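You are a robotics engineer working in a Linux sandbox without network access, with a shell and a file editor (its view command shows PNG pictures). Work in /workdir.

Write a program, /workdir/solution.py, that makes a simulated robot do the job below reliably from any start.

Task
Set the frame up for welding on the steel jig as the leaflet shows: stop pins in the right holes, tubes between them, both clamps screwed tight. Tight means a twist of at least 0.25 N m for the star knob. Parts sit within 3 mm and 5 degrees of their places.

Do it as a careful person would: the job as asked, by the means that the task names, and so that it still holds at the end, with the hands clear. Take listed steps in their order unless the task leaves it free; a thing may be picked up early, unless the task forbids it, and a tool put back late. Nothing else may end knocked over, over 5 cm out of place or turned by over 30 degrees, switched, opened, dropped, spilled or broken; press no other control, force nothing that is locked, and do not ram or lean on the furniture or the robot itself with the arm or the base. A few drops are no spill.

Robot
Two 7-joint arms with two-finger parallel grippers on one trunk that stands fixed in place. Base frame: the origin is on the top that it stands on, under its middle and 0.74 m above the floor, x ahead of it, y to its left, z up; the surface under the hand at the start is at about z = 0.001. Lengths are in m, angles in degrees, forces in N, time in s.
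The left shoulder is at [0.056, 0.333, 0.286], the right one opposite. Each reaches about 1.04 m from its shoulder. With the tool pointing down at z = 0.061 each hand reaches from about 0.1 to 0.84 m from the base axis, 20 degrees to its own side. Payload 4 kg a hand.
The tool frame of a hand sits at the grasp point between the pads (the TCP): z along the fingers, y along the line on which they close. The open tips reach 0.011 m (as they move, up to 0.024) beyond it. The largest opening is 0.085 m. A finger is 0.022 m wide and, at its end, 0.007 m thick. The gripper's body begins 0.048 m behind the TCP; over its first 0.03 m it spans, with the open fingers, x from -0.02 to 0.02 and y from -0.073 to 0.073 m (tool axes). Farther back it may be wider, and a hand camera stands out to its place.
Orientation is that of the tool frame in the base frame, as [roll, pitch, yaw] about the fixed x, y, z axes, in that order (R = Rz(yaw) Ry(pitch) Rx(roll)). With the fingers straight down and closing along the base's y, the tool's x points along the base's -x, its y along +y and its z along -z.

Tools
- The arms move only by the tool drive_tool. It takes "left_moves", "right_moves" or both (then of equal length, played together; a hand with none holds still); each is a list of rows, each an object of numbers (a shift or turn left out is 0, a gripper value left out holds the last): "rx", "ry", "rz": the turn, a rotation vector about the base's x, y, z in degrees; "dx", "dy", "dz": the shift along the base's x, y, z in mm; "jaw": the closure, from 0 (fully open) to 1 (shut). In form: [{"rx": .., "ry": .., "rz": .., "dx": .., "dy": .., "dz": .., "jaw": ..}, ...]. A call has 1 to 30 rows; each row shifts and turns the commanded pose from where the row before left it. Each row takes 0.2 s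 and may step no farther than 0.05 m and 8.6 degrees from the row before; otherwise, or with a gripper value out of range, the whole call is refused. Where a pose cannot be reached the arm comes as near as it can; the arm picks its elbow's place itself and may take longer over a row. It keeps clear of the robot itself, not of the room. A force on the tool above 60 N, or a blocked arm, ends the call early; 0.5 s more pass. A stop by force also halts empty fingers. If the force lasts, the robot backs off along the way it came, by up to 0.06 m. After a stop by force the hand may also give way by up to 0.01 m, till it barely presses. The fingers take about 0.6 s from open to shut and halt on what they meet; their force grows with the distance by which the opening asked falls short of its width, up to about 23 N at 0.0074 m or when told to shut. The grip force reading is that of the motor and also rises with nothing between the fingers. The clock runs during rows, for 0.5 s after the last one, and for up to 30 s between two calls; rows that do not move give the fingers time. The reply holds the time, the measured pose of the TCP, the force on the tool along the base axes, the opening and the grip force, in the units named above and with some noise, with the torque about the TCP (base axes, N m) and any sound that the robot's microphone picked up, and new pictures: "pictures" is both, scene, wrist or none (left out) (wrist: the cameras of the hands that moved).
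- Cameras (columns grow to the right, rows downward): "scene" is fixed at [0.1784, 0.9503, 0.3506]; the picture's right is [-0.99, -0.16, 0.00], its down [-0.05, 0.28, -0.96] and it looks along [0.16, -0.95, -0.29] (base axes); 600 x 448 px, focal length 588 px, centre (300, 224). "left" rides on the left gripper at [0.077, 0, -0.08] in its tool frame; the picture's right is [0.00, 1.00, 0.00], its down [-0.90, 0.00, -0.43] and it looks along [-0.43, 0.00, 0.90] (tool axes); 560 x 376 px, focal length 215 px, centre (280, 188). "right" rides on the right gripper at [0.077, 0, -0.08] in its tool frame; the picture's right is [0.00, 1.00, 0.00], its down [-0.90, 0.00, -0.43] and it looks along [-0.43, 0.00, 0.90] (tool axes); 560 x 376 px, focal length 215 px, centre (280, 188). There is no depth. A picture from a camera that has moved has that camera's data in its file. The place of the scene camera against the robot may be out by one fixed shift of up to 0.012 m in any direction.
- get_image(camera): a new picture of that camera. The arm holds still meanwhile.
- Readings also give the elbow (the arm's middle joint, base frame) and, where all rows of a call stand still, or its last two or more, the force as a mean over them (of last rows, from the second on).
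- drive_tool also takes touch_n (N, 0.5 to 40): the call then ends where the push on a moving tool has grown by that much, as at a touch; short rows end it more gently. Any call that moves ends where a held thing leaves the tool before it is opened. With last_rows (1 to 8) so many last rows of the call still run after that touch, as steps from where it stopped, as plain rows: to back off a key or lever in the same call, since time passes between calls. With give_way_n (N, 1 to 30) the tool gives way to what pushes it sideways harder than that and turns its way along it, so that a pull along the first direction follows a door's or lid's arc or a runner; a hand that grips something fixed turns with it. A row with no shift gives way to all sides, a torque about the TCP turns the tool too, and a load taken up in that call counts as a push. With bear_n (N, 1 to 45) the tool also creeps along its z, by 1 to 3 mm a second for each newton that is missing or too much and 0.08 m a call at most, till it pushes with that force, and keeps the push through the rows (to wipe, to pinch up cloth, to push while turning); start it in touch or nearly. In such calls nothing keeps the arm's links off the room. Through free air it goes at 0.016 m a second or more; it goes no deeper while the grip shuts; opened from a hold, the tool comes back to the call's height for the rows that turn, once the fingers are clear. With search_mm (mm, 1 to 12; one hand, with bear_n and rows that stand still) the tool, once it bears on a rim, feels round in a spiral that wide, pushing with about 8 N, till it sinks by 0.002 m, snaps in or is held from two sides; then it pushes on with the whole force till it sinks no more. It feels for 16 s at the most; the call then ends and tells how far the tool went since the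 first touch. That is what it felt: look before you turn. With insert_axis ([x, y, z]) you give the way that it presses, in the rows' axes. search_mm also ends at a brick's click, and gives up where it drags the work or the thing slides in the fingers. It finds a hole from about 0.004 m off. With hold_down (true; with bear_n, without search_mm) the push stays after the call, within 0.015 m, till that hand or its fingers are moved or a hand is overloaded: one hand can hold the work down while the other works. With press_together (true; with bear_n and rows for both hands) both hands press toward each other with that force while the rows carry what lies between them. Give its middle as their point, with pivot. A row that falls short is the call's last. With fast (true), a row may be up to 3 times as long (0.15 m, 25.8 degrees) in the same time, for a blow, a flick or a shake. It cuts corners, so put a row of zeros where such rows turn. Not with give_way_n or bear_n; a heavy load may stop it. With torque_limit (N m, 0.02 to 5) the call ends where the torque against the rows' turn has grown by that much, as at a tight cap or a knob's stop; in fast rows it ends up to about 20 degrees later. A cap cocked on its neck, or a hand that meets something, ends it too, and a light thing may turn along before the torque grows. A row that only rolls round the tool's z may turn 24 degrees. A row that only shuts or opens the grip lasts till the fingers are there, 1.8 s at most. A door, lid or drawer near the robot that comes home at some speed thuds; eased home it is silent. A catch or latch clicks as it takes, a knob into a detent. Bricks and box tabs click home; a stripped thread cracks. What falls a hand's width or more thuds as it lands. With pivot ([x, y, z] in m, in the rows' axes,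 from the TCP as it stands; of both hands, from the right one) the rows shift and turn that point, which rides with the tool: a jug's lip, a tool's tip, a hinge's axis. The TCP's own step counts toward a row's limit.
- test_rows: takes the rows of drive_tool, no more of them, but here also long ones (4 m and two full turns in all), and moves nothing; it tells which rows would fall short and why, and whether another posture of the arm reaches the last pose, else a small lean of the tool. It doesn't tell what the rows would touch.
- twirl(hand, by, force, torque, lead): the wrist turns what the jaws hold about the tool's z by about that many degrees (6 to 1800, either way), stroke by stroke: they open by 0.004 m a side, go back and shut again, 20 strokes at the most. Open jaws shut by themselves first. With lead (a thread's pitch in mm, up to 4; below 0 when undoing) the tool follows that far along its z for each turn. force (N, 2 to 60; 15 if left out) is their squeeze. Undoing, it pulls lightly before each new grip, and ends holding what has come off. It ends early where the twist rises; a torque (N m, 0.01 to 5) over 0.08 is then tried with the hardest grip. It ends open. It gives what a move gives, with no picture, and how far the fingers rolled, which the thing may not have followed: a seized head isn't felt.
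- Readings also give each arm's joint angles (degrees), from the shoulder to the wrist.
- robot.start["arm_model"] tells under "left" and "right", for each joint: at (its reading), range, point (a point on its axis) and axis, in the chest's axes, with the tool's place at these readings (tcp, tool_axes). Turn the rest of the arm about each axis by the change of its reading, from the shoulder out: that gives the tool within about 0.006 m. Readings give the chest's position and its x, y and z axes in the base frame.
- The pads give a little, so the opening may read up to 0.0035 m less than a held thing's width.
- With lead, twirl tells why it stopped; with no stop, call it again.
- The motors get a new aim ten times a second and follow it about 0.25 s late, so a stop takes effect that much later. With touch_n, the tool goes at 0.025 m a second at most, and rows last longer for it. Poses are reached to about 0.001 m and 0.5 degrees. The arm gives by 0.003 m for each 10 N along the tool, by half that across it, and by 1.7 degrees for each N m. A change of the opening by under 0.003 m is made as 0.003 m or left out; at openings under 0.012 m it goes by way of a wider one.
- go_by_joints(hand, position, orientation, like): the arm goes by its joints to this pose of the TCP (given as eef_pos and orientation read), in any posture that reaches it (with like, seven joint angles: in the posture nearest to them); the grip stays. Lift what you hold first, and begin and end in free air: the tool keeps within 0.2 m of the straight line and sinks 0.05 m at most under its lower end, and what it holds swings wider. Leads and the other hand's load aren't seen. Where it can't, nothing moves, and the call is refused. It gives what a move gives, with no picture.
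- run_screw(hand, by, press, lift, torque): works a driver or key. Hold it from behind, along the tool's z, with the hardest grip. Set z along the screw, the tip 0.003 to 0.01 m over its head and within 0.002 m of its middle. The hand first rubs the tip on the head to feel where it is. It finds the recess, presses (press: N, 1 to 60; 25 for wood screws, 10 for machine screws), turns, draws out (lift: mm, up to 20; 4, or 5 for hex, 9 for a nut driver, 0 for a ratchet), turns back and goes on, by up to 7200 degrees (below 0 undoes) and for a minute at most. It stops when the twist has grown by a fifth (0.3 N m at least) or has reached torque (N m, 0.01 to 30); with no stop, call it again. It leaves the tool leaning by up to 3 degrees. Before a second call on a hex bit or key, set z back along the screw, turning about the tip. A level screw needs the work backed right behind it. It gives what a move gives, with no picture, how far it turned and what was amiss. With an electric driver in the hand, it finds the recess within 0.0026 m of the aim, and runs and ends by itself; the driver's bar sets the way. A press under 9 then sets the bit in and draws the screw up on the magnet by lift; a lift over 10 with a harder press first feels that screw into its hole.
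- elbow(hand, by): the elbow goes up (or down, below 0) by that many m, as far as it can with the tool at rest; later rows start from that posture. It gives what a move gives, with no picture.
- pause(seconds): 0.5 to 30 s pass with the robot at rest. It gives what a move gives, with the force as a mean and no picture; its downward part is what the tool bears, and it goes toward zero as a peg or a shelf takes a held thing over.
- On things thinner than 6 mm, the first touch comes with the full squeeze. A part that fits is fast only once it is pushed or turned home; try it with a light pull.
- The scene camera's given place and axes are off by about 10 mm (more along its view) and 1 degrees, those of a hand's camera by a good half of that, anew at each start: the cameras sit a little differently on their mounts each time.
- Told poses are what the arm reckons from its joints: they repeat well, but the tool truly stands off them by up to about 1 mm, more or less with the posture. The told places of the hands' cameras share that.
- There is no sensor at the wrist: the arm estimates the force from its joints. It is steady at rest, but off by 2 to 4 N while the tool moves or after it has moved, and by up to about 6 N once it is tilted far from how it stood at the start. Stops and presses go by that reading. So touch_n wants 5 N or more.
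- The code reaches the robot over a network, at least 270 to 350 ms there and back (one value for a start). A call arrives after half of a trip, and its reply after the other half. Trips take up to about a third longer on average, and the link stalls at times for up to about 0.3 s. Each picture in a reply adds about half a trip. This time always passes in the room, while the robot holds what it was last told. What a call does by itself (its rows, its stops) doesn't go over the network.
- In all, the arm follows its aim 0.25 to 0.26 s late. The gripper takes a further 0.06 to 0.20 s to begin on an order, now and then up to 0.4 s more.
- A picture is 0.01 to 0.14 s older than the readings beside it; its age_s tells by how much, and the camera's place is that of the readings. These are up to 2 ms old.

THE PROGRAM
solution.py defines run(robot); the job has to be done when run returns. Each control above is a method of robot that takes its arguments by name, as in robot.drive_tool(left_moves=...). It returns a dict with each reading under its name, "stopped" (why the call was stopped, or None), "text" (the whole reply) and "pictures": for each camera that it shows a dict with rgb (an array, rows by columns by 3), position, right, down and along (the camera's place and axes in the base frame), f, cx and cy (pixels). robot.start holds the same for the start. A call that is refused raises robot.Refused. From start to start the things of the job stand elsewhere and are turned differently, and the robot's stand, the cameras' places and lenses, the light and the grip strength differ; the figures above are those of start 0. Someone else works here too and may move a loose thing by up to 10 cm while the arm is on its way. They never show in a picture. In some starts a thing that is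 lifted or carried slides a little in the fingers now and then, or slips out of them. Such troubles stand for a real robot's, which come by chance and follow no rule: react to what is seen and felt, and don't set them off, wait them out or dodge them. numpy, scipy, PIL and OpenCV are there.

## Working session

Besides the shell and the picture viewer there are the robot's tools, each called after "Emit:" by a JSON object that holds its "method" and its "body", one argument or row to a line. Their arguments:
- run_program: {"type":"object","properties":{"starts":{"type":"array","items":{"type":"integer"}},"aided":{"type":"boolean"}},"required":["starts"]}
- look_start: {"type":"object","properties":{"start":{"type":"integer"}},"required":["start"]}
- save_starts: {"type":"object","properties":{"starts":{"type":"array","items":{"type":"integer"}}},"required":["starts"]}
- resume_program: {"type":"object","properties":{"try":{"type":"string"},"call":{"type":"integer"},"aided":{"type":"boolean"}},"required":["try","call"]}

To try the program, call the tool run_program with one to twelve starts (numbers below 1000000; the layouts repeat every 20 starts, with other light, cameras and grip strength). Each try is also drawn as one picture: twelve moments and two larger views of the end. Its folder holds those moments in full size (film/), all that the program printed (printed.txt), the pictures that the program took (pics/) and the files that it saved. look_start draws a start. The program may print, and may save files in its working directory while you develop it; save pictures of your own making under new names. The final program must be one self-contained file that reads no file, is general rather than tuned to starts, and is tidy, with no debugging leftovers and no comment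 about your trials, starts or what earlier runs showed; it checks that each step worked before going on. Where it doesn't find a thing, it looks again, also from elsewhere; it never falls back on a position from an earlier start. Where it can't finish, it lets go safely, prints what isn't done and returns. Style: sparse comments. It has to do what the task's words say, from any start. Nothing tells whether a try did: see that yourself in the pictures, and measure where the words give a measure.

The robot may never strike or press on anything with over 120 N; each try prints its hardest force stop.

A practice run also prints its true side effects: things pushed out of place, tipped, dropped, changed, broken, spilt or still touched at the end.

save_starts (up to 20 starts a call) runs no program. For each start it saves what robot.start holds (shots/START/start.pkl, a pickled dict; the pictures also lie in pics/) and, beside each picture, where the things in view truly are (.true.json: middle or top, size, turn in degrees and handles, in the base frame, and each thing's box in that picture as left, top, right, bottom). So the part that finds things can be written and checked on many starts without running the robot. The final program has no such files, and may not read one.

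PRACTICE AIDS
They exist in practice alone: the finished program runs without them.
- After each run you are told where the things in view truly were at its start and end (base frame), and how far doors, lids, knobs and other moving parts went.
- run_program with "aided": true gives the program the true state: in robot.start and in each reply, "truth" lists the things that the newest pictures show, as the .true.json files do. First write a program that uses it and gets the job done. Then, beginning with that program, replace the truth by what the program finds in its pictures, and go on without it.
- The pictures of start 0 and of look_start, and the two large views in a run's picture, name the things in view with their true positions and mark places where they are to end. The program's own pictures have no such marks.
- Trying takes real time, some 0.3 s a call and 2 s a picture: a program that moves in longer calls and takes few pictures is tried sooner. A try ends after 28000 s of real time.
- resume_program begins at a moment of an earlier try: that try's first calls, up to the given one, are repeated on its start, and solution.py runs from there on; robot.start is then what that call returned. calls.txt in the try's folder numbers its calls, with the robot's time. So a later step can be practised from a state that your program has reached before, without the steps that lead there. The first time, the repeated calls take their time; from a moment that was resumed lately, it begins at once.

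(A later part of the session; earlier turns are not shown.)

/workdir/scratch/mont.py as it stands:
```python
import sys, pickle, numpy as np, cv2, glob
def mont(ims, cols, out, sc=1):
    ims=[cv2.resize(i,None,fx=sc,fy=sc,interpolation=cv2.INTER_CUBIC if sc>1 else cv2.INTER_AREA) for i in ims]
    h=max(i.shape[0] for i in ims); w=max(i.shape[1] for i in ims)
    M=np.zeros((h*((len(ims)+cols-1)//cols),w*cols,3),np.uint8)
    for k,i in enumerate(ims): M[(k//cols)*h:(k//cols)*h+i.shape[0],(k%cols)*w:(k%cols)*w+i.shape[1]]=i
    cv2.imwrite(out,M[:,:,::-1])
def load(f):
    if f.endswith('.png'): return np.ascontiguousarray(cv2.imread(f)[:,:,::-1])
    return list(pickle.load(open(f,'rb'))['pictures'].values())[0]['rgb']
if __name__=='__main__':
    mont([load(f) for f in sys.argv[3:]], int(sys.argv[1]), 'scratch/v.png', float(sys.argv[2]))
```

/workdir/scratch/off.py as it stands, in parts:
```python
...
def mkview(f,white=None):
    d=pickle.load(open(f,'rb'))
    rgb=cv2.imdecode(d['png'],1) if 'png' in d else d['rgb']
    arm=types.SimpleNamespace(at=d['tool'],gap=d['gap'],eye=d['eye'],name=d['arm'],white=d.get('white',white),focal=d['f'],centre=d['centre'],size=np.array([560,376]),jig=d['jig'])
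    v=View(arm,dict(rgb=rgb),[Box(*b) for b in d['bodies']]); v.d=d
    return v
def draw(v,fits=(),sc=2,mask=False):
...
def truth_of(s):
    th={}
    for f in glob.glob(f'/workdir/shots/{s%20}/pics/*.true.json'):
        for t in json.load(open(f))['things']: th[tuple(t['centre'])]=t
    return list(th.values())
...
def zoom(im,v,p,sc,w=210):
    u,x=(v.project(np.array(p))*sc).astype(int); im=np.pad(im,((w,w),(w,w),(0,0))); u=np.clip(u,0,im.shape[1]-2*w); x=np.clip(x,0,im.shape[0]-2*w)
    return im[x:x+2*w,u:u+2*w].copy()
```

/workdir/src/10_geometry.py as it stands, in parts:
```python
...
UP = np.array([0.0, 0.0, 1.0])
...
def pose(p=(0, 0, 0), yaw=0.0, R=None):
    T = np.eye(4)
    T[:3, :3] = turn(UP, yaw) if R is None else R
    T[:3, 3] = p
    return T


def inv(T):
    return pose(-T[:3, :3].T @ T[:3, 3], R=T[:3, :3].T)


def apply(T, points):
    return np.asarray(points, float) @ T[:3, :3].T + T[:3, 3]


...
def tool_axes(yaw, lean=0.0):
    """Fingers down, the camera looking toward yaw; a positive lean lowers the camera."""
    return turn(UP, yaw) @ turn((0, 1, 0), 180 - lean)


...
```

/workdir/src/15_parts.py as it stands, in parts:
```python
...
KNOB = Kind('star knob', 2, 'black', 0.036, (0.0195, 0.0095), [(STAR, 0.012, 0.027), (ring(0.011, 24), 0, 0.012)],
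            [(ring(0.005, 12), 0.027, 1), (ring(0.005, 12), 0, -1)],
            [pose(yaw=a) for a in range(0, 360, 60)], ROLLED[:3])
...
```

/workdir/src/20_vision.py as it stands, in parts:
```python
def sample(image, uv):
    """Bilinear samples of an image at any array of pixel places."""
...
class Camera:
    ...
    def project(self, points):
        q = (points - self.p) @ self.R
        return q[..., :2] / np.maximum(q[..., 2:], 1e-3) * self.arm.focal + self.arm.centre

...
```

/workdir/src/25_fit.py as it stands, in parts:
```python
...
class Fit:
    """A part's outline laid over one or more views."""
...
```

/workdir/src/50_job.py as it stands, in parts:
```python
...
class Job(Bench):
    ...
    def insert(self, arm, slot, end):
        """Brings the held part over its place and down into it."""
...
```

```bash
cd /workdir && grep -v -E '# joints|  view|fit seek|  part' runs/009_start2/log.txt | tail -110 | cut -c1-230
```

```text
[343 650s]    fit in_hand short tube (379.0 27.3 89.0 y-179.9 t0.1) sh1.00 ag0.63 ti0.86 err[-1.   0.3  0.5] yaw-180.0 tilt0
[343 650s]   in hand True (1.5 0.0 26.1 y0.0 t179.9) [ 0.  -0.1  0. ] jig (-0.1 -0.1 0.0 y-0.0 t0.0)
[347 654s]   homed [ 0.1  0.5 39.8] [-0.27 -0.29 -0.01] [ 20  46 -47  95  40  57  99]
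[348 658s]   down True [-0.2  0.7  0.7] [1.7, 0.0, 1.2]
[351 662s]    fit check short tube (380.7 29.2 35.0 y-179.8 t0.0) sh1.00 ag1.00 ti0.94 err[-0.3  0.2 -0.5] yaw-180.0 tilt0
[351 662s] CHECK short tube at x = 0 mm, y = 124 mm on the jig True (-0.2 -0.6 -0.0 y0.1 t0.0)
[351 662s] plan short tube (433.7 -442.4 -0.0 y8.0 t0.0) ('right', '(433.7 -442.4 26.5 y8.0 t180.0)', np.float64(0.037), 'G', array([ 0.   , -0.   ,  0.027]))
[354 670s]    fit spot short tube (434.0 -442.9 0.0 y7.6 t0.0) sh1.00 ag0.95 ti0.93 err[ 0.   1.1 -0.5] yaw8.0 tilt0
[358 676s] pick True gap 0.0249
[361 682s]    fit in_hand short tube (380.1 -219.6 88.7 y0.3 t0.2) sh1.00 ag0.91 ti0.84 err[0.  0.4 0.2] yaw0.0 tilt0
[361 682s]   in hand True (0.5 0.1 26.3 y-0.1 t179.9) [-0.   0.1 -0.1] jig (-0.0 -0.0 0.0 y0.0 t0.0)
[365 686s]   homed [ 0.2 -0.2 39.9] [ 0.01 -0.17  0.29] [ 16  23  -4 123   2  33 -21]
[366 689s]   down True [ 0.  -0.3 23.3] [0.9, 2.1, -0.7]
[368 692s]    fit in_hand short tube (380.5 -219.3 89.2 y0.4 t2.8) sh1.00 ag0.89 ti0.90 err[-0.1 -0.3  0.7] yaw0.0 tilt3
[368 692s]   in hand True (1.0 0.1 25.9 y-0.1 t177.3) [ 0.1  2.7 -0.1] jig (-0.1 0.0 0.0 y0.0 t0.0)
[372 696s]   homed [ 0.1 -0.  40.6] [-0.25  0.02  0.27] [ 15  25  -4 120   2  38 -20]
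[373 700s]   down True [-0.1  0.2  0.9] [-0.9, 1.0, 1.1]
[376 704s]    fit check short tube (382.6 -218.0 35.0 y0.1 t0.0) sh1.00 ag0.96 ti0.95 err[ 1.6  0.  -0.5] yaw0.0 tilt0
[376 704s] CHECK short tube at x = 0 mm, y = -124 mm on the jig True (1.6 0.3 -0.0 y-0.0 t0.0)
[376 704s] plan cross tube (534.0 -518.6 -0.0 y-1.4 t0.0) ('right', '(534.0 -518.6 26.5 y-1.4 t180.0)', np.float64(0.037), 'G', array([-0.   ,  0.   ,  0.027]))
[379 709s]    fit spot cross tube (534.1 -518.3 -0.0 y-1.5 t0.0) sh1.00 ag1.00 ti0.95 err[ 0.1  0.7 -0.5] yaw-92.0 tilt0
[383 715s] pick True gap 0.0249
[386 723s]    fit in_hand cross tube (378.2 -96.0 76.0 y-179.5 t0.5) sh1.00 ag0.93 ti0.90 err[ 0.2 -0.1  0.5] yaw-90.0 tilt0
[386 723s]   in hand True (0.4 -0.1 26.8 y179.7 t179.7) [ 0.3 -0.1 -0.3] jig (0.0 0.0 0.0 y0.0 t0.0)
[390 728s]   homed [ 0.3 -0.4 27.3] [ 0.31 -0.06 -0.24] [ 34  30  -2 113   2  37 -38]
[391 731s]   down True [ 0.3 -0.2  0.2] [0.1, 0.9, -0.5]
[394 736s]    fit check cross tube (381.2 -95.0 35.0 y179.8 t0.0) sh1.00 ag0.98 ti0.98 err[ 0.2  0.  -0.5] yaw-90.0 tilt0
[394 736s] CHECK cross tube at x = 0 mm, y = 0 mm on the jig True (0.4 -0.2 -0.0 y-0.3 t0.0)
[394 736s] plan clamp bar (203.2 -430.1 -0.0 y89.4 t0.0) ('right', '(202.9 -454.9 25.6 y-90.6 t165.0)', np.float64(0.04), 'G', array([-0.025,  0.   ,  0.026]))
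[398 746s]    fit spot clamp bar (203.8 -429.4 -0.0 y89.6 t0.0) sh1.00 ag1.00 ti0.96 err[-0.2  0.6 -0.5] yaw89.0 tilt0
[402 751s] pick True gap 0.028
[405 759s]    fit in_hand clamp bar (380.6 -44.2 103.0 y179.6 t0.2) sh1.00 ag0.83 ti0.59 err[-1.3 -0.2 -0.5] yaw180.0 tilt0
[405 759s]   in hand True (-18.7 -0.2 32.4 y-179.9 t165.2) [  0.1 -14.8   0.1] jig (-0.1 -0.1 0.0 y0.0 t0.0)
[407 763s]   homed [-0.3  0.  35.9] [ 0.1   0.05 -0.01] [ 18  42 -27  88   9  65 -45]
[408 766s]   down True [-0.5 -0.1 -0.2] [0.5, 1.0, -0.4]
[411 770s]    fit check clamp bar (380.5 -44.9 60.0 y-179.7 t0.0) sh1.00 ag0.98 ti0.95 err[-0.5  0.1 -0.5] yaw-180.0 tilt0
[411 770s] CHECK clamp bar at x = 0 mm, y = 50 mm on the jig True (-0.1 -0.2 0.0 y0.2 t0.0)
[411 770s] plan clamp bar (274.2 -468.7 -0.0 y74.5 t0.0) ('right', '(274.2 -468.7 26.3 y-105.5 t180.0)', np.float64(0.04), 'G', array([-0.   ,  0.   ,  0.026]))
[414 778s]    fit spot clamp bar (273.8 -469.1 -0.0 y74.5 t0.0) sh1.00 ag1.00 ti0.96 err[-0.2 -0.1 -0.5] yaw74.0 tilt0
[418 783s] pick True gap 0.028
[421 791s]    fit in_hand clamp bar (381.2 -144.9 97.6 y-180.0 t0.5) sh1.00 ag0.98 ti0.77 err[0.2 0.1 0.1] yaw180.0 tilt0
[421 791s]   in hand True (0.1 -0.1 29.5 y180.0 t179.6) [ 0.   0.4 -0. ] jig (0.0 0.0 0.0 y0.0 t0.0)
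[422 792s]   homed [-0.1  0.  35.9] [-0.16 -0.03 -0.04] [ 13  25 -23 116  15  42 -45]
[423 796s]   down True [-0.2 -0.4  0.2] [-0.1, 0.5, -0.3]
[426 801s]    fit check clamp bar (381.0 -145.0 60.0 y-179.9 t0.0) sh1.00 ag0.96 ti0.96 err[ 0.   0.  -0.5] yaw180.0 tilt0
[426 801s] CHECK clamp bar at x = 0 mm, y = -50 mm on the jig True (0.2 -0.2 -0.0 y0.0 t0.0)
[426 801s] plan star knob (563.8 232.2 -0.0 y18.0 t0.0) ('left', '(563.8 232.2 32.7 y78.0 t180.0)', np.float64(0.048), 'G', array([-0.   ,  0.   ,  0.033]))
[431 812s]    fit spot star knob (562.6 232.3 -0.0 y15.5 t0.0) sh1.00 ag0.84 ti0.73 no truth
[435 818s] pick True gap 0.0403
[438 825s]    fit in_hand star knob (380.5 -43.7 106.2 y-119.4 t1.4) sh1.00 ag0.73 ti0.94 no truth
[438 825s]   in hand True (1.1 -0.7 30.4 y179.3 t178.8) [ 0.3  1.1 -0.6] jig (0.0 0.0 0.0 y0.0 t0.0)
[439 827s]   homed [ 0.1 -0.  15.1] [-0.15  0.18  0.06] [  42   36  -12   91   10   54 -118]
[440 829s]   down True [ 0.4 -0.4  5. ] [-0.7, 0.3, 0.0]
[442 831s]    fit in_hand star knob (380.8 -45.1 104.9 y-119.6 t1.0) sh1.00 ag0.75 ti0.95 no truth
[442 831s]   in hand True (1.6 -1.0 29.3 y179.1 t178.0) [ 0.5  1.9 -0.9] jig (0.0 0.0 0.0 y0.0 t0.0)
[446 836s]   homed [0.2 0.3 6.9] [-0.41 -0.27 -0.02] [  44   37  -11   92   11   52 -118]
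[447 837s]   down True [0.3 0.3 6.1] [-0.2, -0.1, -1.8]
[449 839s]    fit in_hand star knob (380.5 -45.2 104.9 y-119.8 t1.9) sh1.00 ag0.76 ti0.96 no truth
[449 839s]   in hand True (1.3 -1.0 28.5 y178.8 t176.3) [ 0.5  3.6 -1.1] jig (0.0 0.0 0.0 y0.0 t0.0)
[453 844s]   homed [ 0.3 -0.1  6.8] [ 0.52  0.12 -0.23] [  46   38  -10   91   12   54 -119]
[454 846s]   down True [0.2 0.3 5.3] [-0.4, -0.9, -1.5]
[456 848s]    fit in_hand star knob (381.9 -43.2 102.4 y-119.9 t4.0) sh1.00 ag0.67 ti0.96 no truth
[456 848s]   in hand True (2.6 -0.9 29.5 y179.0 t179.4) [ 0.4 -0.4 -1. ] jig (0.0 0.0 0.0 y0.0 t0.0)
[460 852s]   homed [-0.2  0.3  6.6] [-0.38  0.05 -0.12] [  42   37  -12   93    8   51 -115]
[461 854s]   down True [0.1 0.1 6.4] [-2.7, -0.7, -1.6]
[463 856s]    fit in_hand star knob (380.4 -47.8 102.8 y-119.8 t1.3) sh1.00 ag0.74 ti0.95 no truth
[463 856s]   in hand True (1.5 -0.9 30.2 y178.8 t179.1) [ 0.7  0.6 -1.2] jig (0.0 0.0 0.0 y0.0 t0.0)
[467 860s]   homed [0.5 0.5 6.2] [-0.22  0.19  0.24] [  43   37  -11   92    9   51 -116]
[468 862s]   down True [0.5 0.3 5.2] [-0.2, -0.1, -1.2]
[470 864s]    fit in_hand star knob (381.7 -45.1 104.3 y-119.7 t0.9) sh1.00 ag0.76 ti0.96 no truth
[470 864s]   in hand True (1.7 -1.0 29.6 y178.6 t178.6) [ 0.8  1.1 -1.3] jig (0.0 0.0 0.0 y0.0 t0.0)
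[473 868s]   homed [-0.1 -0.   8.8] [-0.09 -0.16 -0.15] [  44   36  -10   92    9   51 -116]
[474 869s]   down True [-0.2  0.2  5.7] [-0.1, 0.4, 0.6]
[476 872s]    fit in_hand star knob (379.9 -45.6 104.4 y-119.5 t1.4) sh1.00 ag0.83 ti0.96 no truth
[476 872s]   in hand True (1.2 -1.1 29.5 y178.0 t177.3) [ 1.2  2.5 -2. ] jig (0.0 0.0 0.0 y0.0 t0.0)
[479 875s]   homed [-0.  -0.3  8.7] [-0.02 -0.25 -0.02] [  46   36   -9   92   10   52 -117]
[480 877s]   down True [-0.3  0.   6.1] [0.0, 0.1, -0.5]
[482 879s]    fit in_hand star knob (382.3 -42.6 103.0 y-119.8 t3.1) sh1.00 ag0.64 ti0.96 no truth
[482 879s]   in hand True (2.0 -1.4 30.4 y177.9 t178.5) [ 1.4 -0.6 -2.1] jig (0.0 0.0 0.0 y0.0 t0.0)
[486 884s]   homed [0.8 0.2 6. ] [-0.25  0.27  0.26] [  43   36  -10   94    8   50 -114]
[487 885s]   down True [ 0.7 -0.3  5.2] [0.6, 0.5, -1.0]
[488 886s] insert raised the star knob at x = 0 mm, y = 50 mm on the jig does not go in
[488 886s] fill raised the star knob at x = 0 mm, y = 50 mm on the jig does not go in
[489 888s]   down True [ 0.1 -0.3  5.3] [-0.7, -1.1, -0.9]
[548 1053s]   no travel left (-72.1 -347.7 256.6 y-60.0 t160.0) [-60.0, 15.0, 3.1, 92.1, -1.0, 72.8, 1.4]
[610 1216s]   no travel left (-72.1 -347.7 256.6 y-60.0 t160.0) [-8.3, -0.4, 21.4, 112.8, 0.2, 67.6, -0.4]
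[635 1292s] missing [('star knob', 1)]
[635 1292s] plan star knob (157.5 285.1 -0.0 y35.0 t0.0) ('right', '(157.5 285.1 32.7 y-25.0 t180.0)', np.float64(0.048), 'G', array([-0.   ,  0.   ,  0.033]))
[635 1292s]   no travel right (157.5 285.1 117.7 y-25.0 t180.0) [101.9, 27.4, -2.2, 74.8, 1.2, 78.0, 15.8]
[635 1292s]   no travel right (157.5 285.1 87.7 y-25.0 t180.0) [101.9, 27.4, -2.2, 74.8, 1.2, 78.0, 15.8]
[635 1292s] pick False gap 0.0851
[635 1292s] plan star knob (157.5 285.1 -0.0 y35.0 t0.0) ('right', '(157.5 285.1 47.7 y-25.0 t180.0)', np.float64(0.048), 'G', array([-0.   ,  0.   ,  0.048]))
[635 1292s]   no travel right (157.5 285.1 132.7 y-25.0 t180.0) [101.9, 27.4, -2.2, 74.8, 1.2, 78.0, 15.8]
[635 1292s]   no travel right (157.5 285.1 102.7 y-25.0 t180.0) [101.9, 27.4, -2.2, 74.8, 1.2, 78.0, 15.8]
[635 1292s] pick False gap 0.0851
[635 1292s] plan star knob (157.5 285.1 -0.0 y35.0 t0.0) None
[635 1292s] fill raised no grip for the star knob at x = 0 mm, y = 50 mm on the jig
[635 1292s] plan star knob (157.5 285.1 -0.0 y35.0 t0.0) None
[635 1292s] fill raised no grip for the star knob at x = 0 mm, y = 50 mm on the jig
[635 1292s] plan star knob (157.5 285.1 -0.0 y35.0 t0.0) None
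[635 1292s] fill raised no grip for the star knob at x = 0 mm, y = 50 mm on the jig
[635 1292s] plan star knob (157.5 285.1 -0.0 y35.0 t0.0) None
[635 1292s] fill raised no grip for the star knob at x = 0 mm, y = -50 mm on the jig
[635 1292s] plan star knob (157.5 285.1 -0.0 y35.0 t0.0) None
[635 1292s] fill raised no grip for the star knob at x = 0 mm, y = -50 mm on the jig
[635 1292s] plan star knob (157.5 285.1 -0.0 y35.0 t0.0) None
[635 1292s] fill raised no grip for the star knob at x = 0 mm, y = -50 mm on the jig
[635 1292s] plan star knob (157.5 285.1 -0.0 y35.0 t0.0) None
[635 1292s] fill raised no grip for the star knob at x = 0 mm, y = -50 mm on the jig
[638 1307s] end, cpu 78
```

View /workdir/start0/pics/000_scene.png

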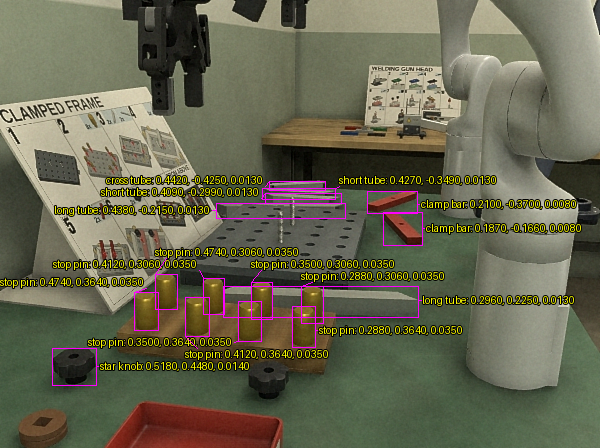

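```bash
cd /workdir && ls runs/009_start2 | grep -E 'v04[3-9]' | tr '\n' ' '; ls runs/009_start2/pics | head -3; cat > scratch/t5.py <<'E'
import sys; sys.path.insert(0,'/workdir/scratch')
from off import *
ims=[]
for f in ['runs/009_start2/v0431_pick.pkl','runs/009_start2/v0438_insert.pkl','runs/009_start2/v0442_insert.pkl']:
    v=mkview(f); d=v.d
    if d['held']: T=v.tool@inv(d['grasp'])
    else: T=min([T for n,T,h in d['parts'] if n=='star knob'],key=lambda T:np.linalg.norm(T[:3,3]-v.p))
    fit=Fit(KNOB,T,[v])
    v.raw=np.clip(v.raw*2.0,0,255)
    ims.append(zoom(draw(v,[],5),v,T[:3,3]+UP*.015,5,260)); ims.append(zoom(draw(v,[(fit,(255,0,0))],5),v,T[:3,3]+UP*.015,5,260))
mont(ims[0::2]+ims[1::2],3,'scratch/v.png')
E
python3 scratch/t5.py
```

```text
v0431_pick.pkl v0438_insert.pkl v0442_insert.pkl v0449_insert.pkl v0456_insert.pkl v0463_insert.pkl v0470_insert.pkl v0476_insert.pkl v0482_insert.pkl v0494_seek.pkl v0497_seek.pkl 000_left.json
000_left.png
000_right.json
```

View /workdir/scratch/v.png

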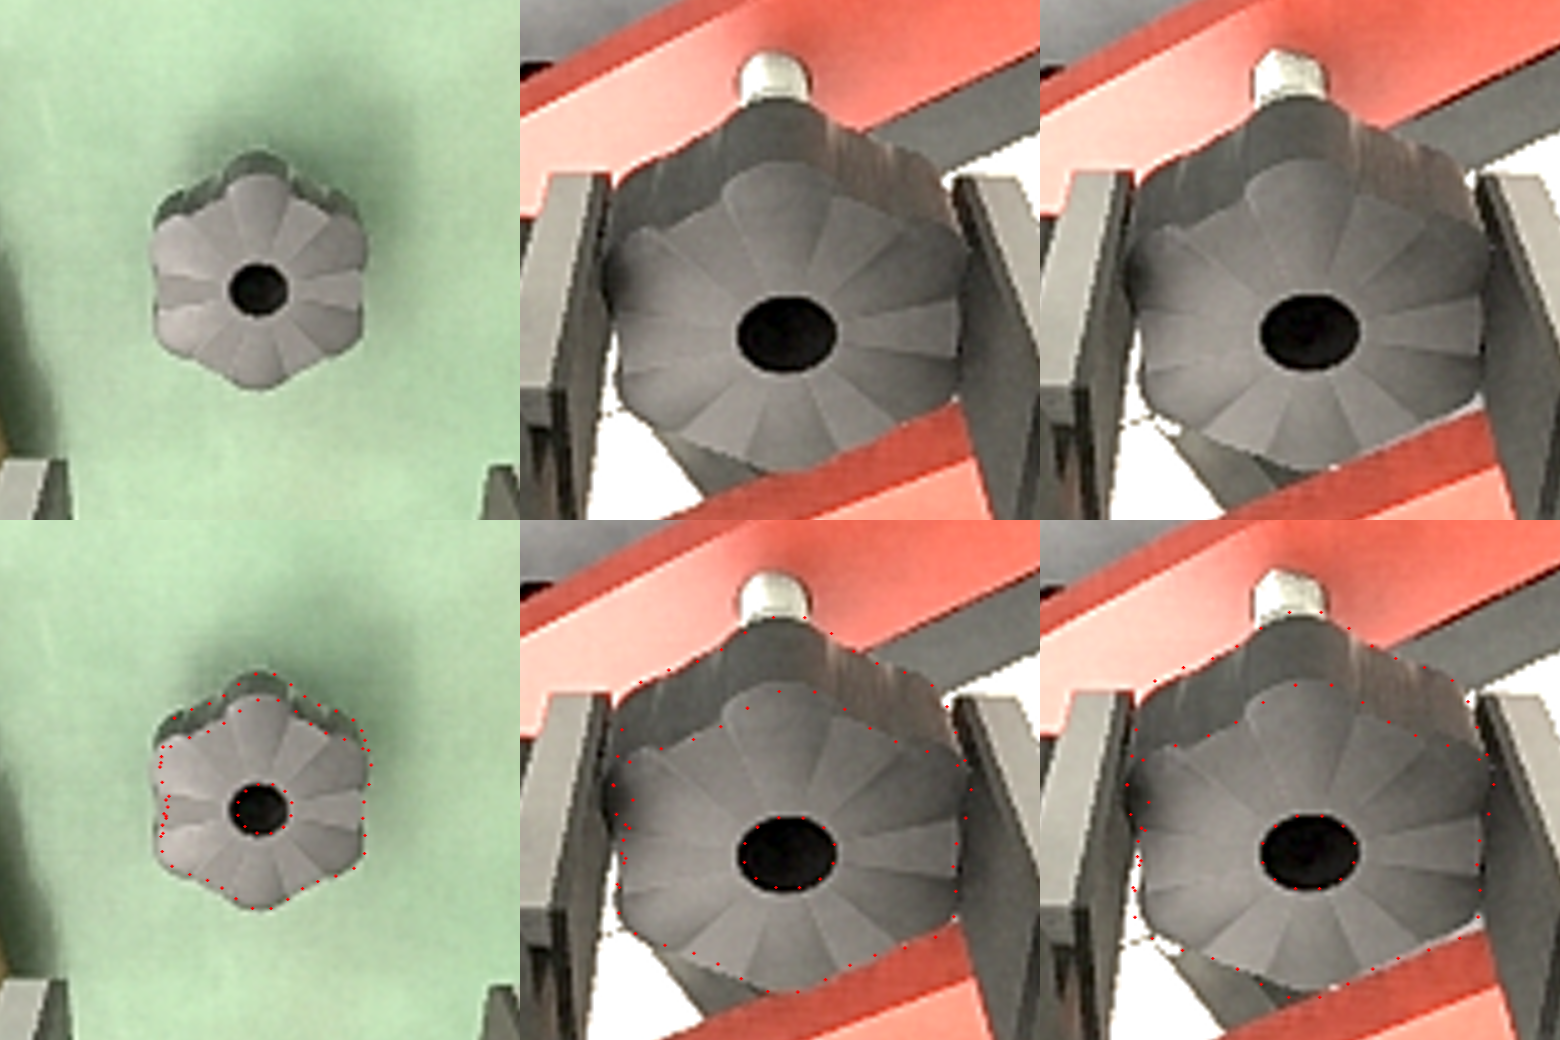

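```bash
cd /workdir && cat > scratch/t5.py <<'E'
import sys; sys.path.insert(0,'/workdir/scratch')
from off import *
ims=[]
for s in range(20):
    f=glob.glob(f'shots/{s}/pics/*scene.true.json')[0]
    j=json.load(open(f)); im=cv2.imread(f.replace('.true.json','.png'))[:,:,::-1]
    for t in j['things']:
        if t['name']=='star knob':
            b=t['box']; w=b[2]-b[0]
            if w>22:
                cx,cy=(b[0]+b[2])//2,(b[1]+b[3])//2; r=int(w*.75)
                c=np.pad(im,((r,r),(r,r),(0,0)))[cy:cy+2*r,cx:cx+2*r]
                ims.append(cv2.resize(np.clip(c*1.8,0,255).astype(np.uint8),(400,400),interpolation=cv2.INTER_CUBIC)); print(s,w,t)
mont(ims[:8],4,'scratch/v.png')
E
python3 scratch/t5.py
```

```text
0 44 {'name': 'star knob', 'centre': [0.518, 0.448, 0.014], 'size': [0.041, 0.041, 0.027], 'yaw': 143.0, 'tilt': 0, 'foot_top_z': [0.0, 0.027], 'box': [52, 348, 96, 385]}
1 24 {'name': 'star knob', 'centre': [0.49, 0.565, 0.014], 'size': [0.041, 0.041, 0.027], 'yaw': -48.0, 'tilt': 0, 'foot_top_z': [0.0, 0.027], 'box': [122, 318, 146, 340]}
9 30 {'name': 'star knob', 'centre': [0.134, 0.061, 0.014], 'size': [0.041, 0.041, 0.027], 'yaw': -161.0, 'tilt': 0, 'foot_top_z': [0.0, 0.027], 'box': [258, 375, 288, 407]}
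10 23 {'name': 'star knob', 'centre': [0.471, 0.276, 0.014], 'size': [0.041, 0.041, 0.027], 'yaw': 22.0, 'tilt': 0, 'foot_top_z': [0.0, 0.027], 'box': [85, 119, 108, 141]}Traceback (most recent call last):
  File "/workdir/scratch/t5.py", line 9, in <module>
    b=t['box']; w=b[2]-b[0]
      ~^^^^^^^
KeyError: 'box'
```

View /workdir/scratch/v.png

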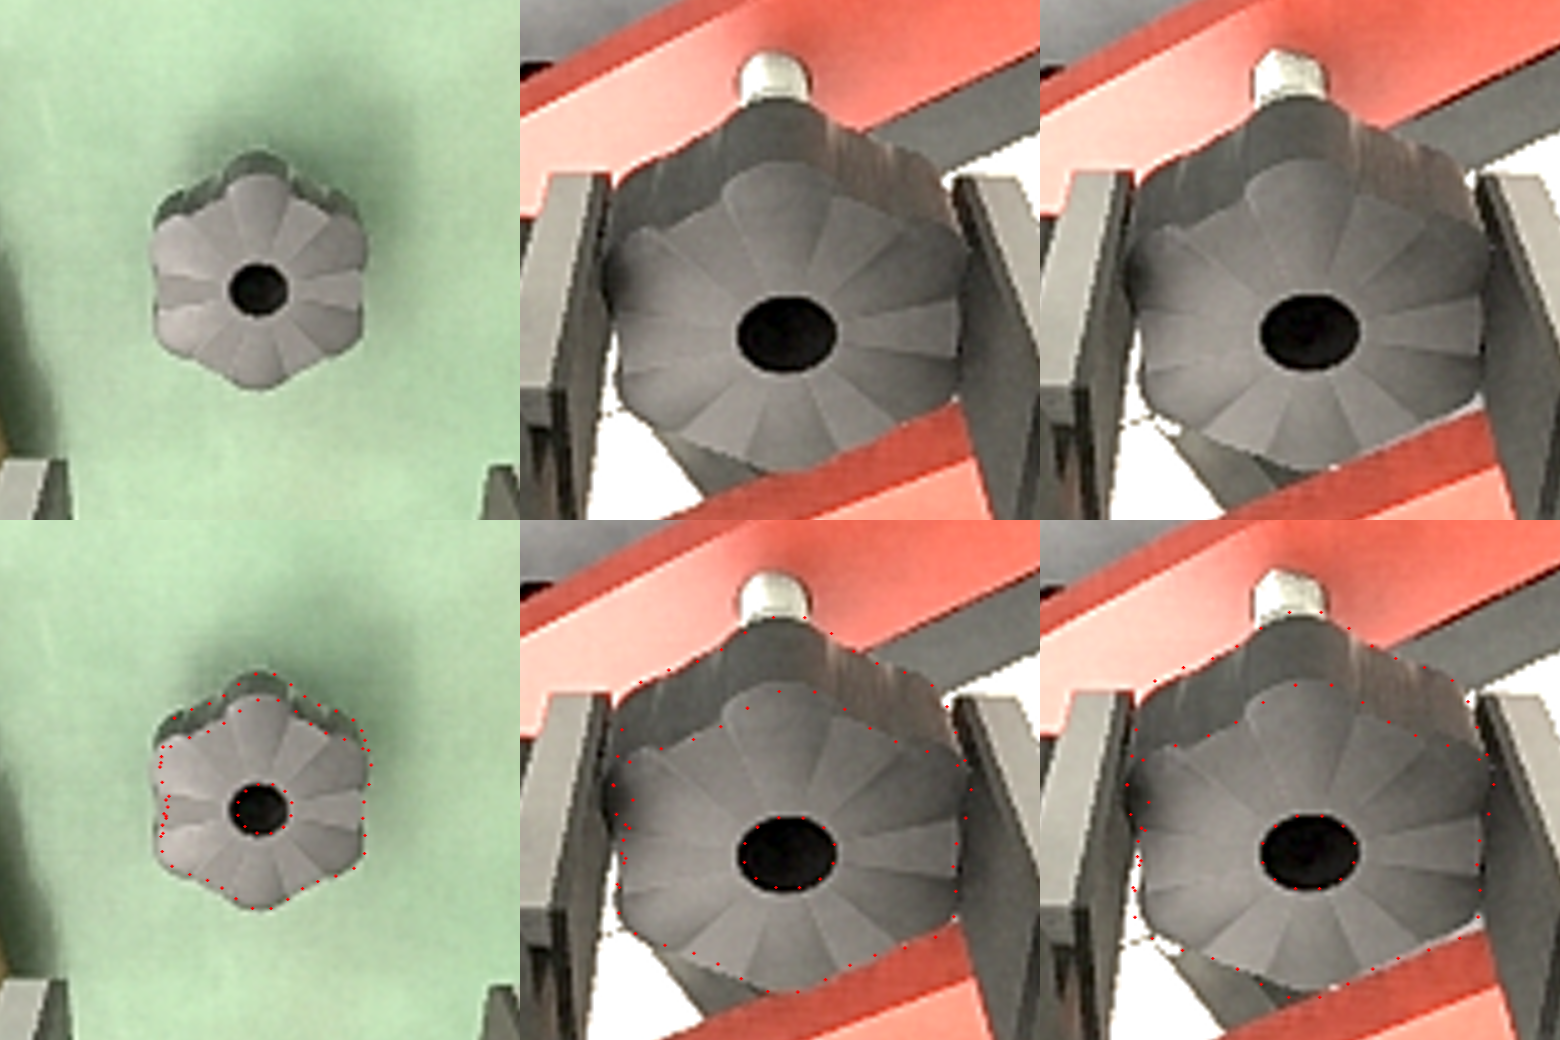

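```bash
cd /workdir && sed -i "s/if t\['name'\]=='star knob':/if t['name']=='star knob' and 'box' in t:/; s/; print(s,w,t)//" scratch/t5.py && cat >> scratch/t5.py <<'E'
ims=ims[:4]
def ortho(v,T,z,r=.026,n=400):
    g=np.stack(np.meshgrid(np.linspace(-r,r,n),np.linspace(-r,r,n)),-1); P=apply(T,np.dstack([g,np.full((n,n),z)]))
    im=np.clip(sample(v.raw,v.project(P))*2,0,255).astype(np.uint8).copy()
    for rr in (.005,.018,.0205): cv2.circle(im,(n//2,n//2),int(rr/r*n/2),(255,0,0),1)
    return im
v=mkview('runs/009_start2/v0431_pick.pkl'); T=pose((.5626,.2323,0),15.5)
for z in (.027,.024): ims.append(ortho(v,T,z))
v=mkview('runs/009_start2/v0438_insert.pkl'); T=v.tool@inv(pose((0,0,.0327),R=tool_axes(0)))
for z in (.027,.024,.016,.012): ims.append(ortho(v,T,z))
for f in glob.glob('runs/009_start0/v*_insert.pkl'):
    v=mkview(f)
    if v.d['held']=='star knob':
        T=v.tool@inv(pose((0,0,.0327),R=tool_axes(0))); ims.append(ortho(v,T,.027)); print(f,v.d['gap'])
        if len(ims)==12: break
mont(ims,4,'scratch/v.png')
E
python3 scratch/t5.py; grep -n -A12 'plan star knob' runs/009_start0/log.txt | grep -v -E '# joints|  view' | head -24 | cut -c1-200
```

```text
runs/009_start0/v0584_insert.pkl 0.0405
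runs/009_start0/v0598_insert.pkl 0.04
371:[574 1186s] plan star knob (310.9 432.8 -0.0 y25.3 t0.0) ('left', '(310.9 432.8 32.7 y85.3 t180.0)', np.float64(0.048), 'G', array([-0.   ,  0.   ,  0.033]))
373-[577 1192s]    fit spot star knob (311.9 434.6 0.0 y25.0 t0.0) sh1.00 ag0.79 ti0.72 no truth
374-[581 1199s] pick True gap 0.0405
375-[584 1205s]    fit in_hand star knob (385.0 54.0 107.2 y179.7 t0.9) sh1.00 ag0.72 ti0.97 no truth
376-[584 1205s]   in hand True (3.6 -0.3 29.2 y-179.8 t179.1) [ 0.2 -0.9  0.2] jig (0.0 0.0 0.0 y-0.0 t0.0)
377-[588 1210s]   homed [1.1 0.7 9.8] [ 0.35 -0.72 -0.06] [ 36  29  -6 106   4  45 -44]
378-[589 1212s]   down True [-0.5  0.9  4.4] [2.3, -0.9, 1.8]
379-[591 1214s]    fit in_hand star knob (374.4 54.8 110.6 y-179.9 t8.6) sh0.62 ag0.71 ti0.97 no truth
380-[591 1214s]   in hand True (-0.8 0.2 22.2 y179.9 t173.0) [ 0.3  7.  -0.1] jig (0.0 0.0 0.0 y-0.0 t0.0)
381-[595 1219s]   homed [ 1.5 -0.1 10.9] [-0.02  0.36 -0.06] [ 42  27  -3 112   9  36 -51]
382-[596 1220s]   down True [ 1.6 -0.2  9.8] [-0.9, -1.0, 0.8]
383-[598 1223s]    fit in_hand star knob (381.1 55.2 108.7 y-179.5 t6.6) sh1.00 ag0.80 ti0.88 no truth
--
427:[644 1284s] plan star knob (363.8 204.7 -0.0 y5.2 t0.0) ('left', '(363.8 204.7 47.7 y-114.8 t180.0)', np.float64(0.048), 'G', array([-0.   ,  0.   ,  0.048]))
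429-[647 1290s]    fit spot star knob (363.4 205.3 -0.0 y2.3 t0.0) sh1.00 ag0.63 ti0.77 no truth
430-[653 1301s] pick False gap 0.0485
431:[653 1301s] plan star knob (363.4 205.3 -0.0 y2.3 t0.0) ('left', '(363.4 205.3 47.7 y62.3 t180.0)', np.float64(0.048), 'G', array([-0.   ,  0.   ,  0.048]))
434-[657 1312s]    fit spot star knob (364.2 206.5 -0.0 y13.6 t0.0) sh1.00 ag0.50 ti0.67 no truth
435-[657 1312s]    fit spot star knob (351.7 207.3 -0.0 y-4.3 t0.0) sh1.00 ag0.83 ti0.57 no truth
436-[657 1312s] pick False gap 0.0485
437:[657 1312s] plan star knob (351.7 207.3 -0.0 y-4.3 t0.0) ('left', '(351.7 207.3 47.7 y55.7 t180.0)', np.float64(0.048), 'G', array([-0.   ,  0.   ,  0.048]))
439-[660 1315s]    fit spot star knob (351.6 207.5 -0.0 y-4.5 t0.0) sh1.00 ag0.81 ti0.60 no truth
440-[666 1325s] pick False gap 0.0475
441:[666 1325s] plan star knob (351.6 207.5 -0.0 y-4.5 t0.0) ('left', '(351.6 207.5 47.7 y-64.5 t180.0)', np.float64(0.048), 'G', array([-0.   ,  0.   ,  0.048]))
```

View /workdir/scratch/v.png

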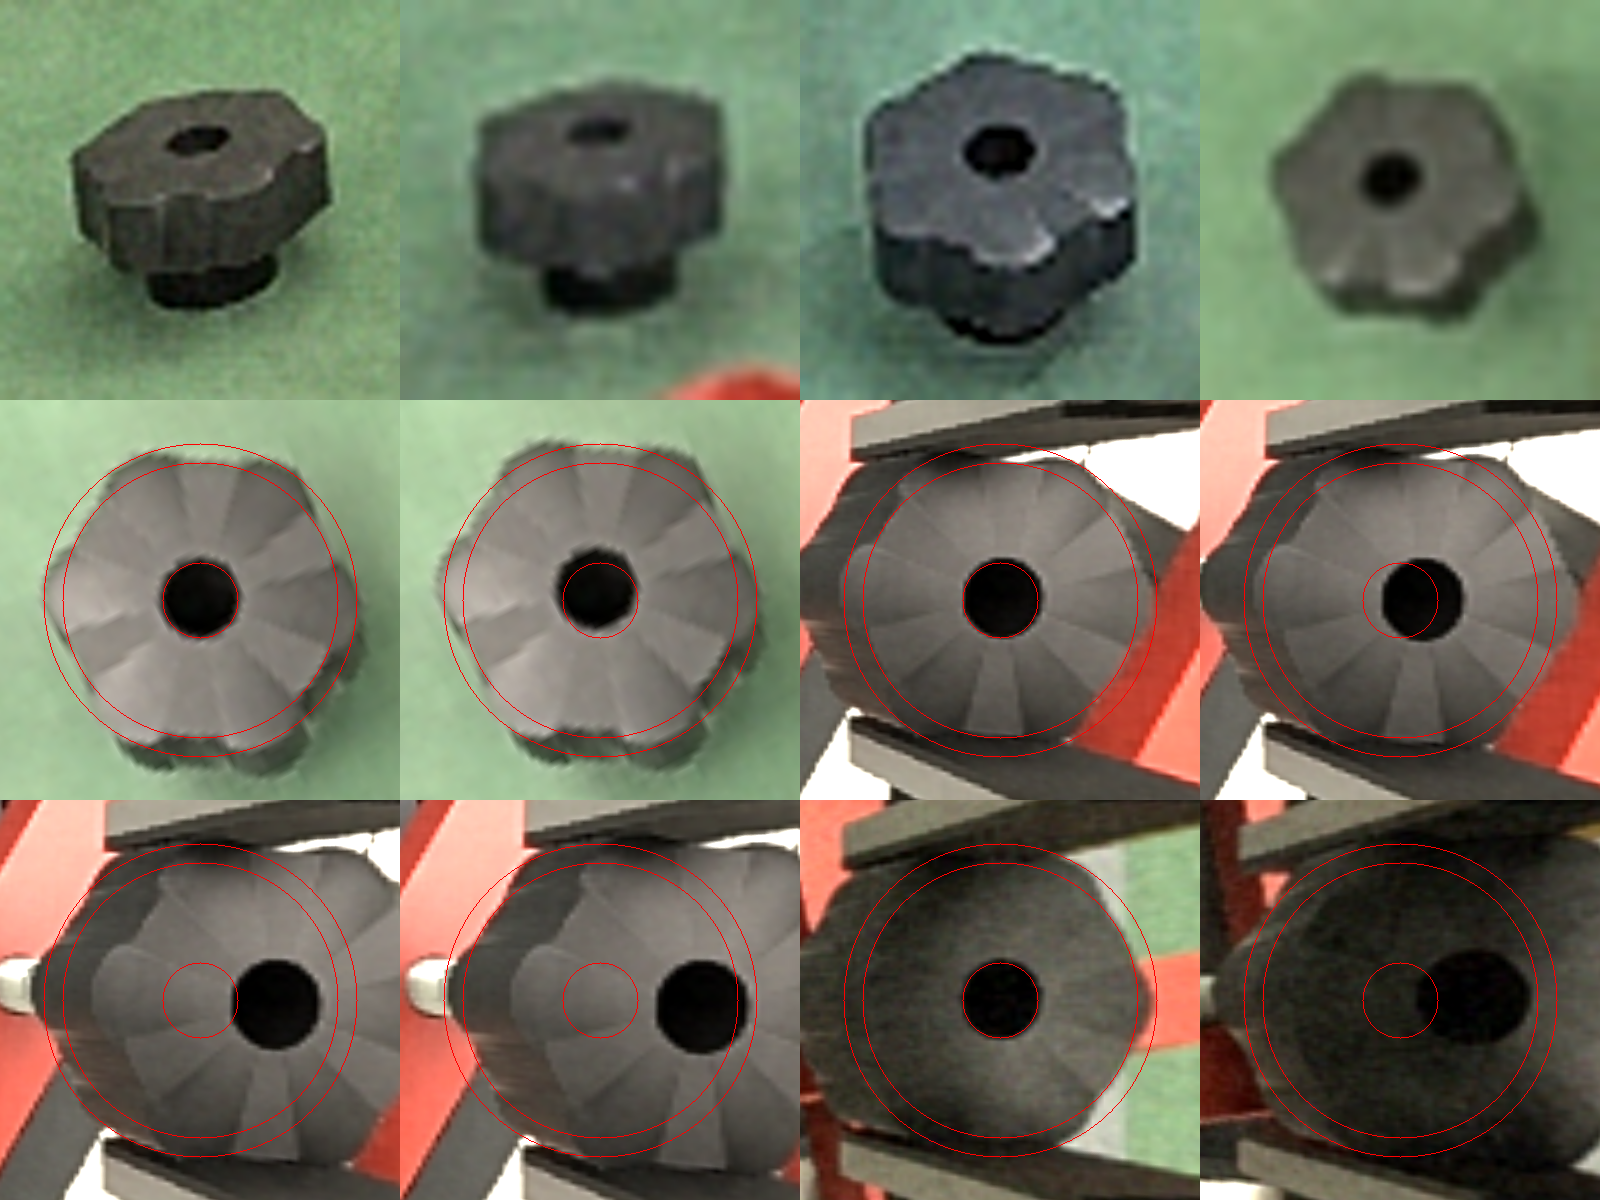

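```bash
cd /workdir && grep -v -E '# joints|  view|  part|homed|in_hand|fit check' runs/009_start0/log.txt | sed -n '1,400p' | awk '/slipped/{c=14} /pick True/{last=$0} c>0{if(c==14)print "--",last; print; c--}' | cut -c1-200 | head -120
```

```text
-- [187 376s] pick True gap 0.0248
[189 378s] travel raised the stop pin slipped out
-- [187 376s] pick True gap 0.0248
[189 378s] insert raised the stop pin slipped out
-- [187 376s] pick True gap 0.0248
[189 378s] fill raised the stop pin slipped out
[194 385s]    fit seek stop pin (412.7 364.7 26.0 y10.9 t0.0) sh1.00 ag1.00 ti0.96 err[ 0.7  0.7 -0. ] yaw-99.0 tilt0
[194 385s]    fit seek stop pin (413.5 363.1 35.0 y6.3 t0.0) sh1.00 ag0.73 ti0.96 err[ 1.5 -0.9  9. ] yaw-99.0 tilt0
[194 385s]    fit seek stop pin (418.5 277.5 10.6 y-172.6 t90.0) sh0.50 ag0.63 ti0.00 err[  5.4 -77.5 -24.4] yaw-99.0 tilt0
[194 385s]    fit seek stop pin (417.0 357.8 45.6 y-152.2 t90.0) sh1.00 ag0.48 ti0.42 err[ 0.8  1.8 10.6] yaw-99.0 tilt0
[194 385s] plan stop pin (412.7 364.7 26.0 y10.9 t0.0) ('left', '(412.7 364.7 55.0 y-49.1 t180.0)', np.float64(0.037), 'G', array([-0.   ,  0.   ,  0.029]))
[197 391s]    fit spot stop pin (413.1 364.4 26.0 y14.7 t0.0) sh1.00 ag1.00 ti0.96 err[ 1.1  0.4 -0. ] yaw-99.0 tilt0
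[201 397s] pick True gap 0.0248
[204 402s]   in hand True (0.3 -0.1 29.5 y-179.9 t179.6) [-0.1 -0.4  0.1] jig (-0.2 0.5 0.0 y0.0 t0.0)
[209 410s]   down True [-0.7  0.2  0.4] [0.2, -0.2, -1.2]
[212 414s] CHECK stop pin at x = 50 mm, y = 150 mm on the jig True (-0.3 0.2 -0.0 y-3.6 t0.0)
[212 414s] plan stop pin (350.0 363.6 26.0 y-3.8 t0.0) ('left', '(350.0 363.6 55.0 y-78.8 t180.0)', np.float64(0.037), 'G', array([-0.   ,  0.   ,  0.029]))
[215 418s]    fit spot stop pin (351.0 364.5 26.0 y-3.5 t0.0) sh1.00 ag1.00 ti0.96 err[1.  0.5 0. ] yaw-90.0 tilt0
[219 425s] pick True gap 0.0245
-- [257 495s] pick True gap 0.0248
[259 498s] travel raised the long tube slipped out
-- [257 495s] pick True gap 0.0248
[259 498s] insert raised the long tube slipped out
-- [257 495s] pick True gap 0.0248
[259 498s] fill raised the long tube slipped out
[263 503s]    fit seek long tube (298.1 221.4 -0.0 y-172.0 t0.0) sh1.00 ag0.88 ti0.88 err[ 0.1 -0.6 -0.5] yaw-172.0 tilt0
[263 503s]    fit seek long tube (288.7 233.7 12.5 y7.8 t90.0) sh1.00 ag0.75 ti0.84 err[-7.6 -0.7 -0.5] yaw-172.0 tilt0
[263 503s]    fit seek long tube (291.4 208.6 12.5 y-172.3 t90.0) sh1.00 ag0.76 ti0.83 err[-8.2 -1.  -0.5] yaw-172.0 tilt0
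[263 503s]    fit seek long tube (371.0 219.6 12.5 y-171.4 t90.0) sh1.00 ag0.55 ti0.76 err[71.2 10.  -0.5] yaw-172.0 tilt0
[263 503s]    fit seek long tube (355.9 242.7 12.5 y8.6 t90.0) sh1.00 ag0.59 ti0.82 err[59.8  8.3 -0.5] yaw-172.0 tilt0
[263 503s]    fit seek long tube (397.5 223.7 12.5 y-171.2 t90.0) sh1.00 ag0.54 ti0.70 err[97.6 14.  -0.5] yaw-172.0 tilt0
[263 503s]    fit seek long tube (383.2 154.1 12.5 y-179.9 t90.0) sh0.50 ag0.72 ti0.00 no truth
[263 503s]    fit seek long tube (298.0 221.4 25.0 y8.0 t180.0) sh1.00 ag0.89 ti0.87 err[ 0.  -0.6 -0.5] yaw-172.0 tilt0
[263 503s]    fit seek long tube (295.8 209.2 12.5 y7.9 t90.0) sh1.00 ag0.87 ti0.85 err[-3.9 -0.4 -0.5] yaw-172.0 tilt0
[263 503s]    fit seek long tube (292.2 234.0 12.5 y-172.2 t90.0) sh1.00 ag0.86 ti0.85 err[-4.1 -0.4 -0.5] yaw-172.0 tilt0
[263 503s]    fit seek long tube (424.2 253.0 12.5 y-171.3 t90.0) sh1.00 ag0.64 ti0.49 no truth
[263 503s]    fit seek long tube (378.9 154.2 12.5 y0.4 t90.0) sh0.50 ag0.49 ti0.00 err[ 80.8 -55.3  -0.5] yaw-172.0 tilt0
[263 503s]    fit seek long tube (444.0 54.0 47.5 y-90.3 t90.0) sh1.00 ag0.61 ti0.50 err[ 0.5 50.  -0.5] yaw90.0 tilt0
-- [332 641s] pick True gap 0.028
[334 647s] travel raised the clamp bar slipped out
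-- [332 641s] pick True gap 0.028
[334 647s] insert raised the clamp bar slipped out
-- [332 641s] pick True gap 0.028
[334 647s] fill raised the clamp bar slipped out
[385 772s]   # REFUSED go_by_joints it found no way there; nothing moved
[468 1009s] missing [('clamp bar', 1)]
[468 1009s] plan clamp bar (209.1 -369.8 0.0 y59.8 t0.0) ('left', '(209.1 -369.8 26.3 y-120.2 t180.0)', np.float64(0.04), 'G', array([-0.   ,  0.   ,  0.026]))
[472 1024s]   no travel left (209.1 -369.8 111.3 y-120.2 t180.0) [-61.3, 15.1, 1.0, 92.0, -0.2, 72.9, 0.4]
[477 1043s]    fit spot clamp bar (210.4 -370.8 0.0 y59.9 t0.0) sh1.00 ag1.00 ti0.96 err[ 0.4 -0.8 -0.5] yaw-120.0 tilt0
[481 1050s] pick True gap 0.028
[483 1054s]   # drive_tool ['heard: thud', 'stopped in row 12 (left hand): the held thing left the tool; the commanded pose is now the measured one']
-- [481 1050s] pick True gap 0.028
[483 1054s] travel raised the clamp bar slipped out
-- [481 1050s] pick True gap 0.028
[483 1054s] insert raised the clamp bar slipped out
-- [481 1050s] pick True gap 0.028
[483 1054s] fill raised the clamp bar slipped out
[487 1059s]    fit seek clamp bar (255.3 -265.3 -0.0 y77.9 t0.0) sh1.00 ag1.00 ti0.96 err[ 0.3 -1.3 -0.5] yaw-102.0 tilt0
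[487 1059s]    fit seek clamp bar (273.9 -178.2 -0.0 y78.0 t0.0) sh0.80 ag0.60 ti0.80 err[18.9 85.8 -0.5] yaw-102.0 tilt0
[487 1059s]    fit seek clamp bar (258.1 -181.6 49.0 y90.5 t90.0) sh1.00 ag0.48 ti0.44 err[10.6 82.5 41. ] yaw-102.0 tilt0
[487 1059s] plan clamp bar (255.3 -265.3 -0.0 y77.9 t0.0) ('left', '(255.3 -265.3 26.3 y-102.1 t180.0)', np.float64(0.04), 'G', array([-0.   ,  0.   ,  0.026]))
[490 1064s]    fit spot clamp bar (255.6 -265.2 0.0 y78.1 t0.0) sh1.00 ag1.00 ti0.96 err[ 0.6 -1.2 -0.5] yaw-102.0 tilt0
[494 1070s] pick True gap 0.028
[496 1072s]   # drive_tool ['stopped in row 4 (left hand): the held thing left the tool; the commanded pose is now the measured one']
-- [494 1070s] pick True gap 0.028
[496 1072s] travel raised the clamp bar slipped out
-- [494 1070s] pick True gap 0.028
[496 1072s] insert raised the clamp bar slipped out
-- [494 1070s] pick True gap 0.028
[496 1072s] fill raised the clamp bar slipped out
[500 1077s]    fit seek clamp bar (256.8 -265.8 -0.0 y75.5 t0.0) sh1.00 ag1.00 ti0.96 err[ 0.8 -0.8 -0.5] yaw-104.0 tilt0
[500 1077s]    fit seek clamp bar (279.1 -179.6 0.0 y75.5 t0.0) sh0.80 ag0.55 ti0.80 err[23.1 85.4 -0.5] yaw-104.0 tilt0
[500 1077s]    fit seek clamp bar (260.8 -259.9 35.0 y75.6 t0.0) sh1.00 ag0.46 ti0.74 err[ 4.8  5.1 34.5] yaw-104.0 tilt0
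[500 1077s]    fit seek clamp bar (258.4 -269.0 35.0 y75.6 t0.0) sh1.00 ag0.45 ti0.59 err[ 2.4 -4.  34.5] yaw-104.0 tilt0
[500 1077s]    fit seek clamp bar (330.1 -192.7 49.0 y10.4 t90.0) sh1.00 ag0.48 ti0.33 no truth
[500 1077s] plan clamp bar (256.8 -265.8 -0.0 y75.5 t0.0) ('left', '(256.8 -265.8 26.3 y-104.5 t180.0)', np.float64(0.04), 'G', array([-0.   ,  0.   ,  0.026]))
[503 1082s]    fit spot clamp bar (256.8 -265.2 -0.0 y75.5 t0.0) sh1.00 ag1.00 ti0.96 err[ 0.8 -0.2 -0.5] yaw-104.0 tilt0
[507 1088s] pick True gap 0.028
[510 1095s]   in hand True (1.2 -0.0 25.3 y-180.0 t179.9) [-0.  -0.1  0. ] jig (0.0 0.0 0.0 y-0.0 t0.0)
[515 1103s]   down True [ 1.2 -0.2 11. ] [-2.7, -0.7, -1.4]
[517 1105s]   in hand True (1.7 -0.4 24.0 y179.8 t177.3) [-0.   2.7 -0.2] jig (0.0 0.0 0.0 y-0.0 t0.0)
[521 1110s]   down True [ 0.1 -0.3 29.8] [-1.2, -0.2, -0.9]
[523 1113s]   in hand True (0.4 -0.2 25.4 y-180.0 t176.7) [-0.1  3.3  0. ] jig (0.0 0.0 0.0 y-0.0 t0.0)
```

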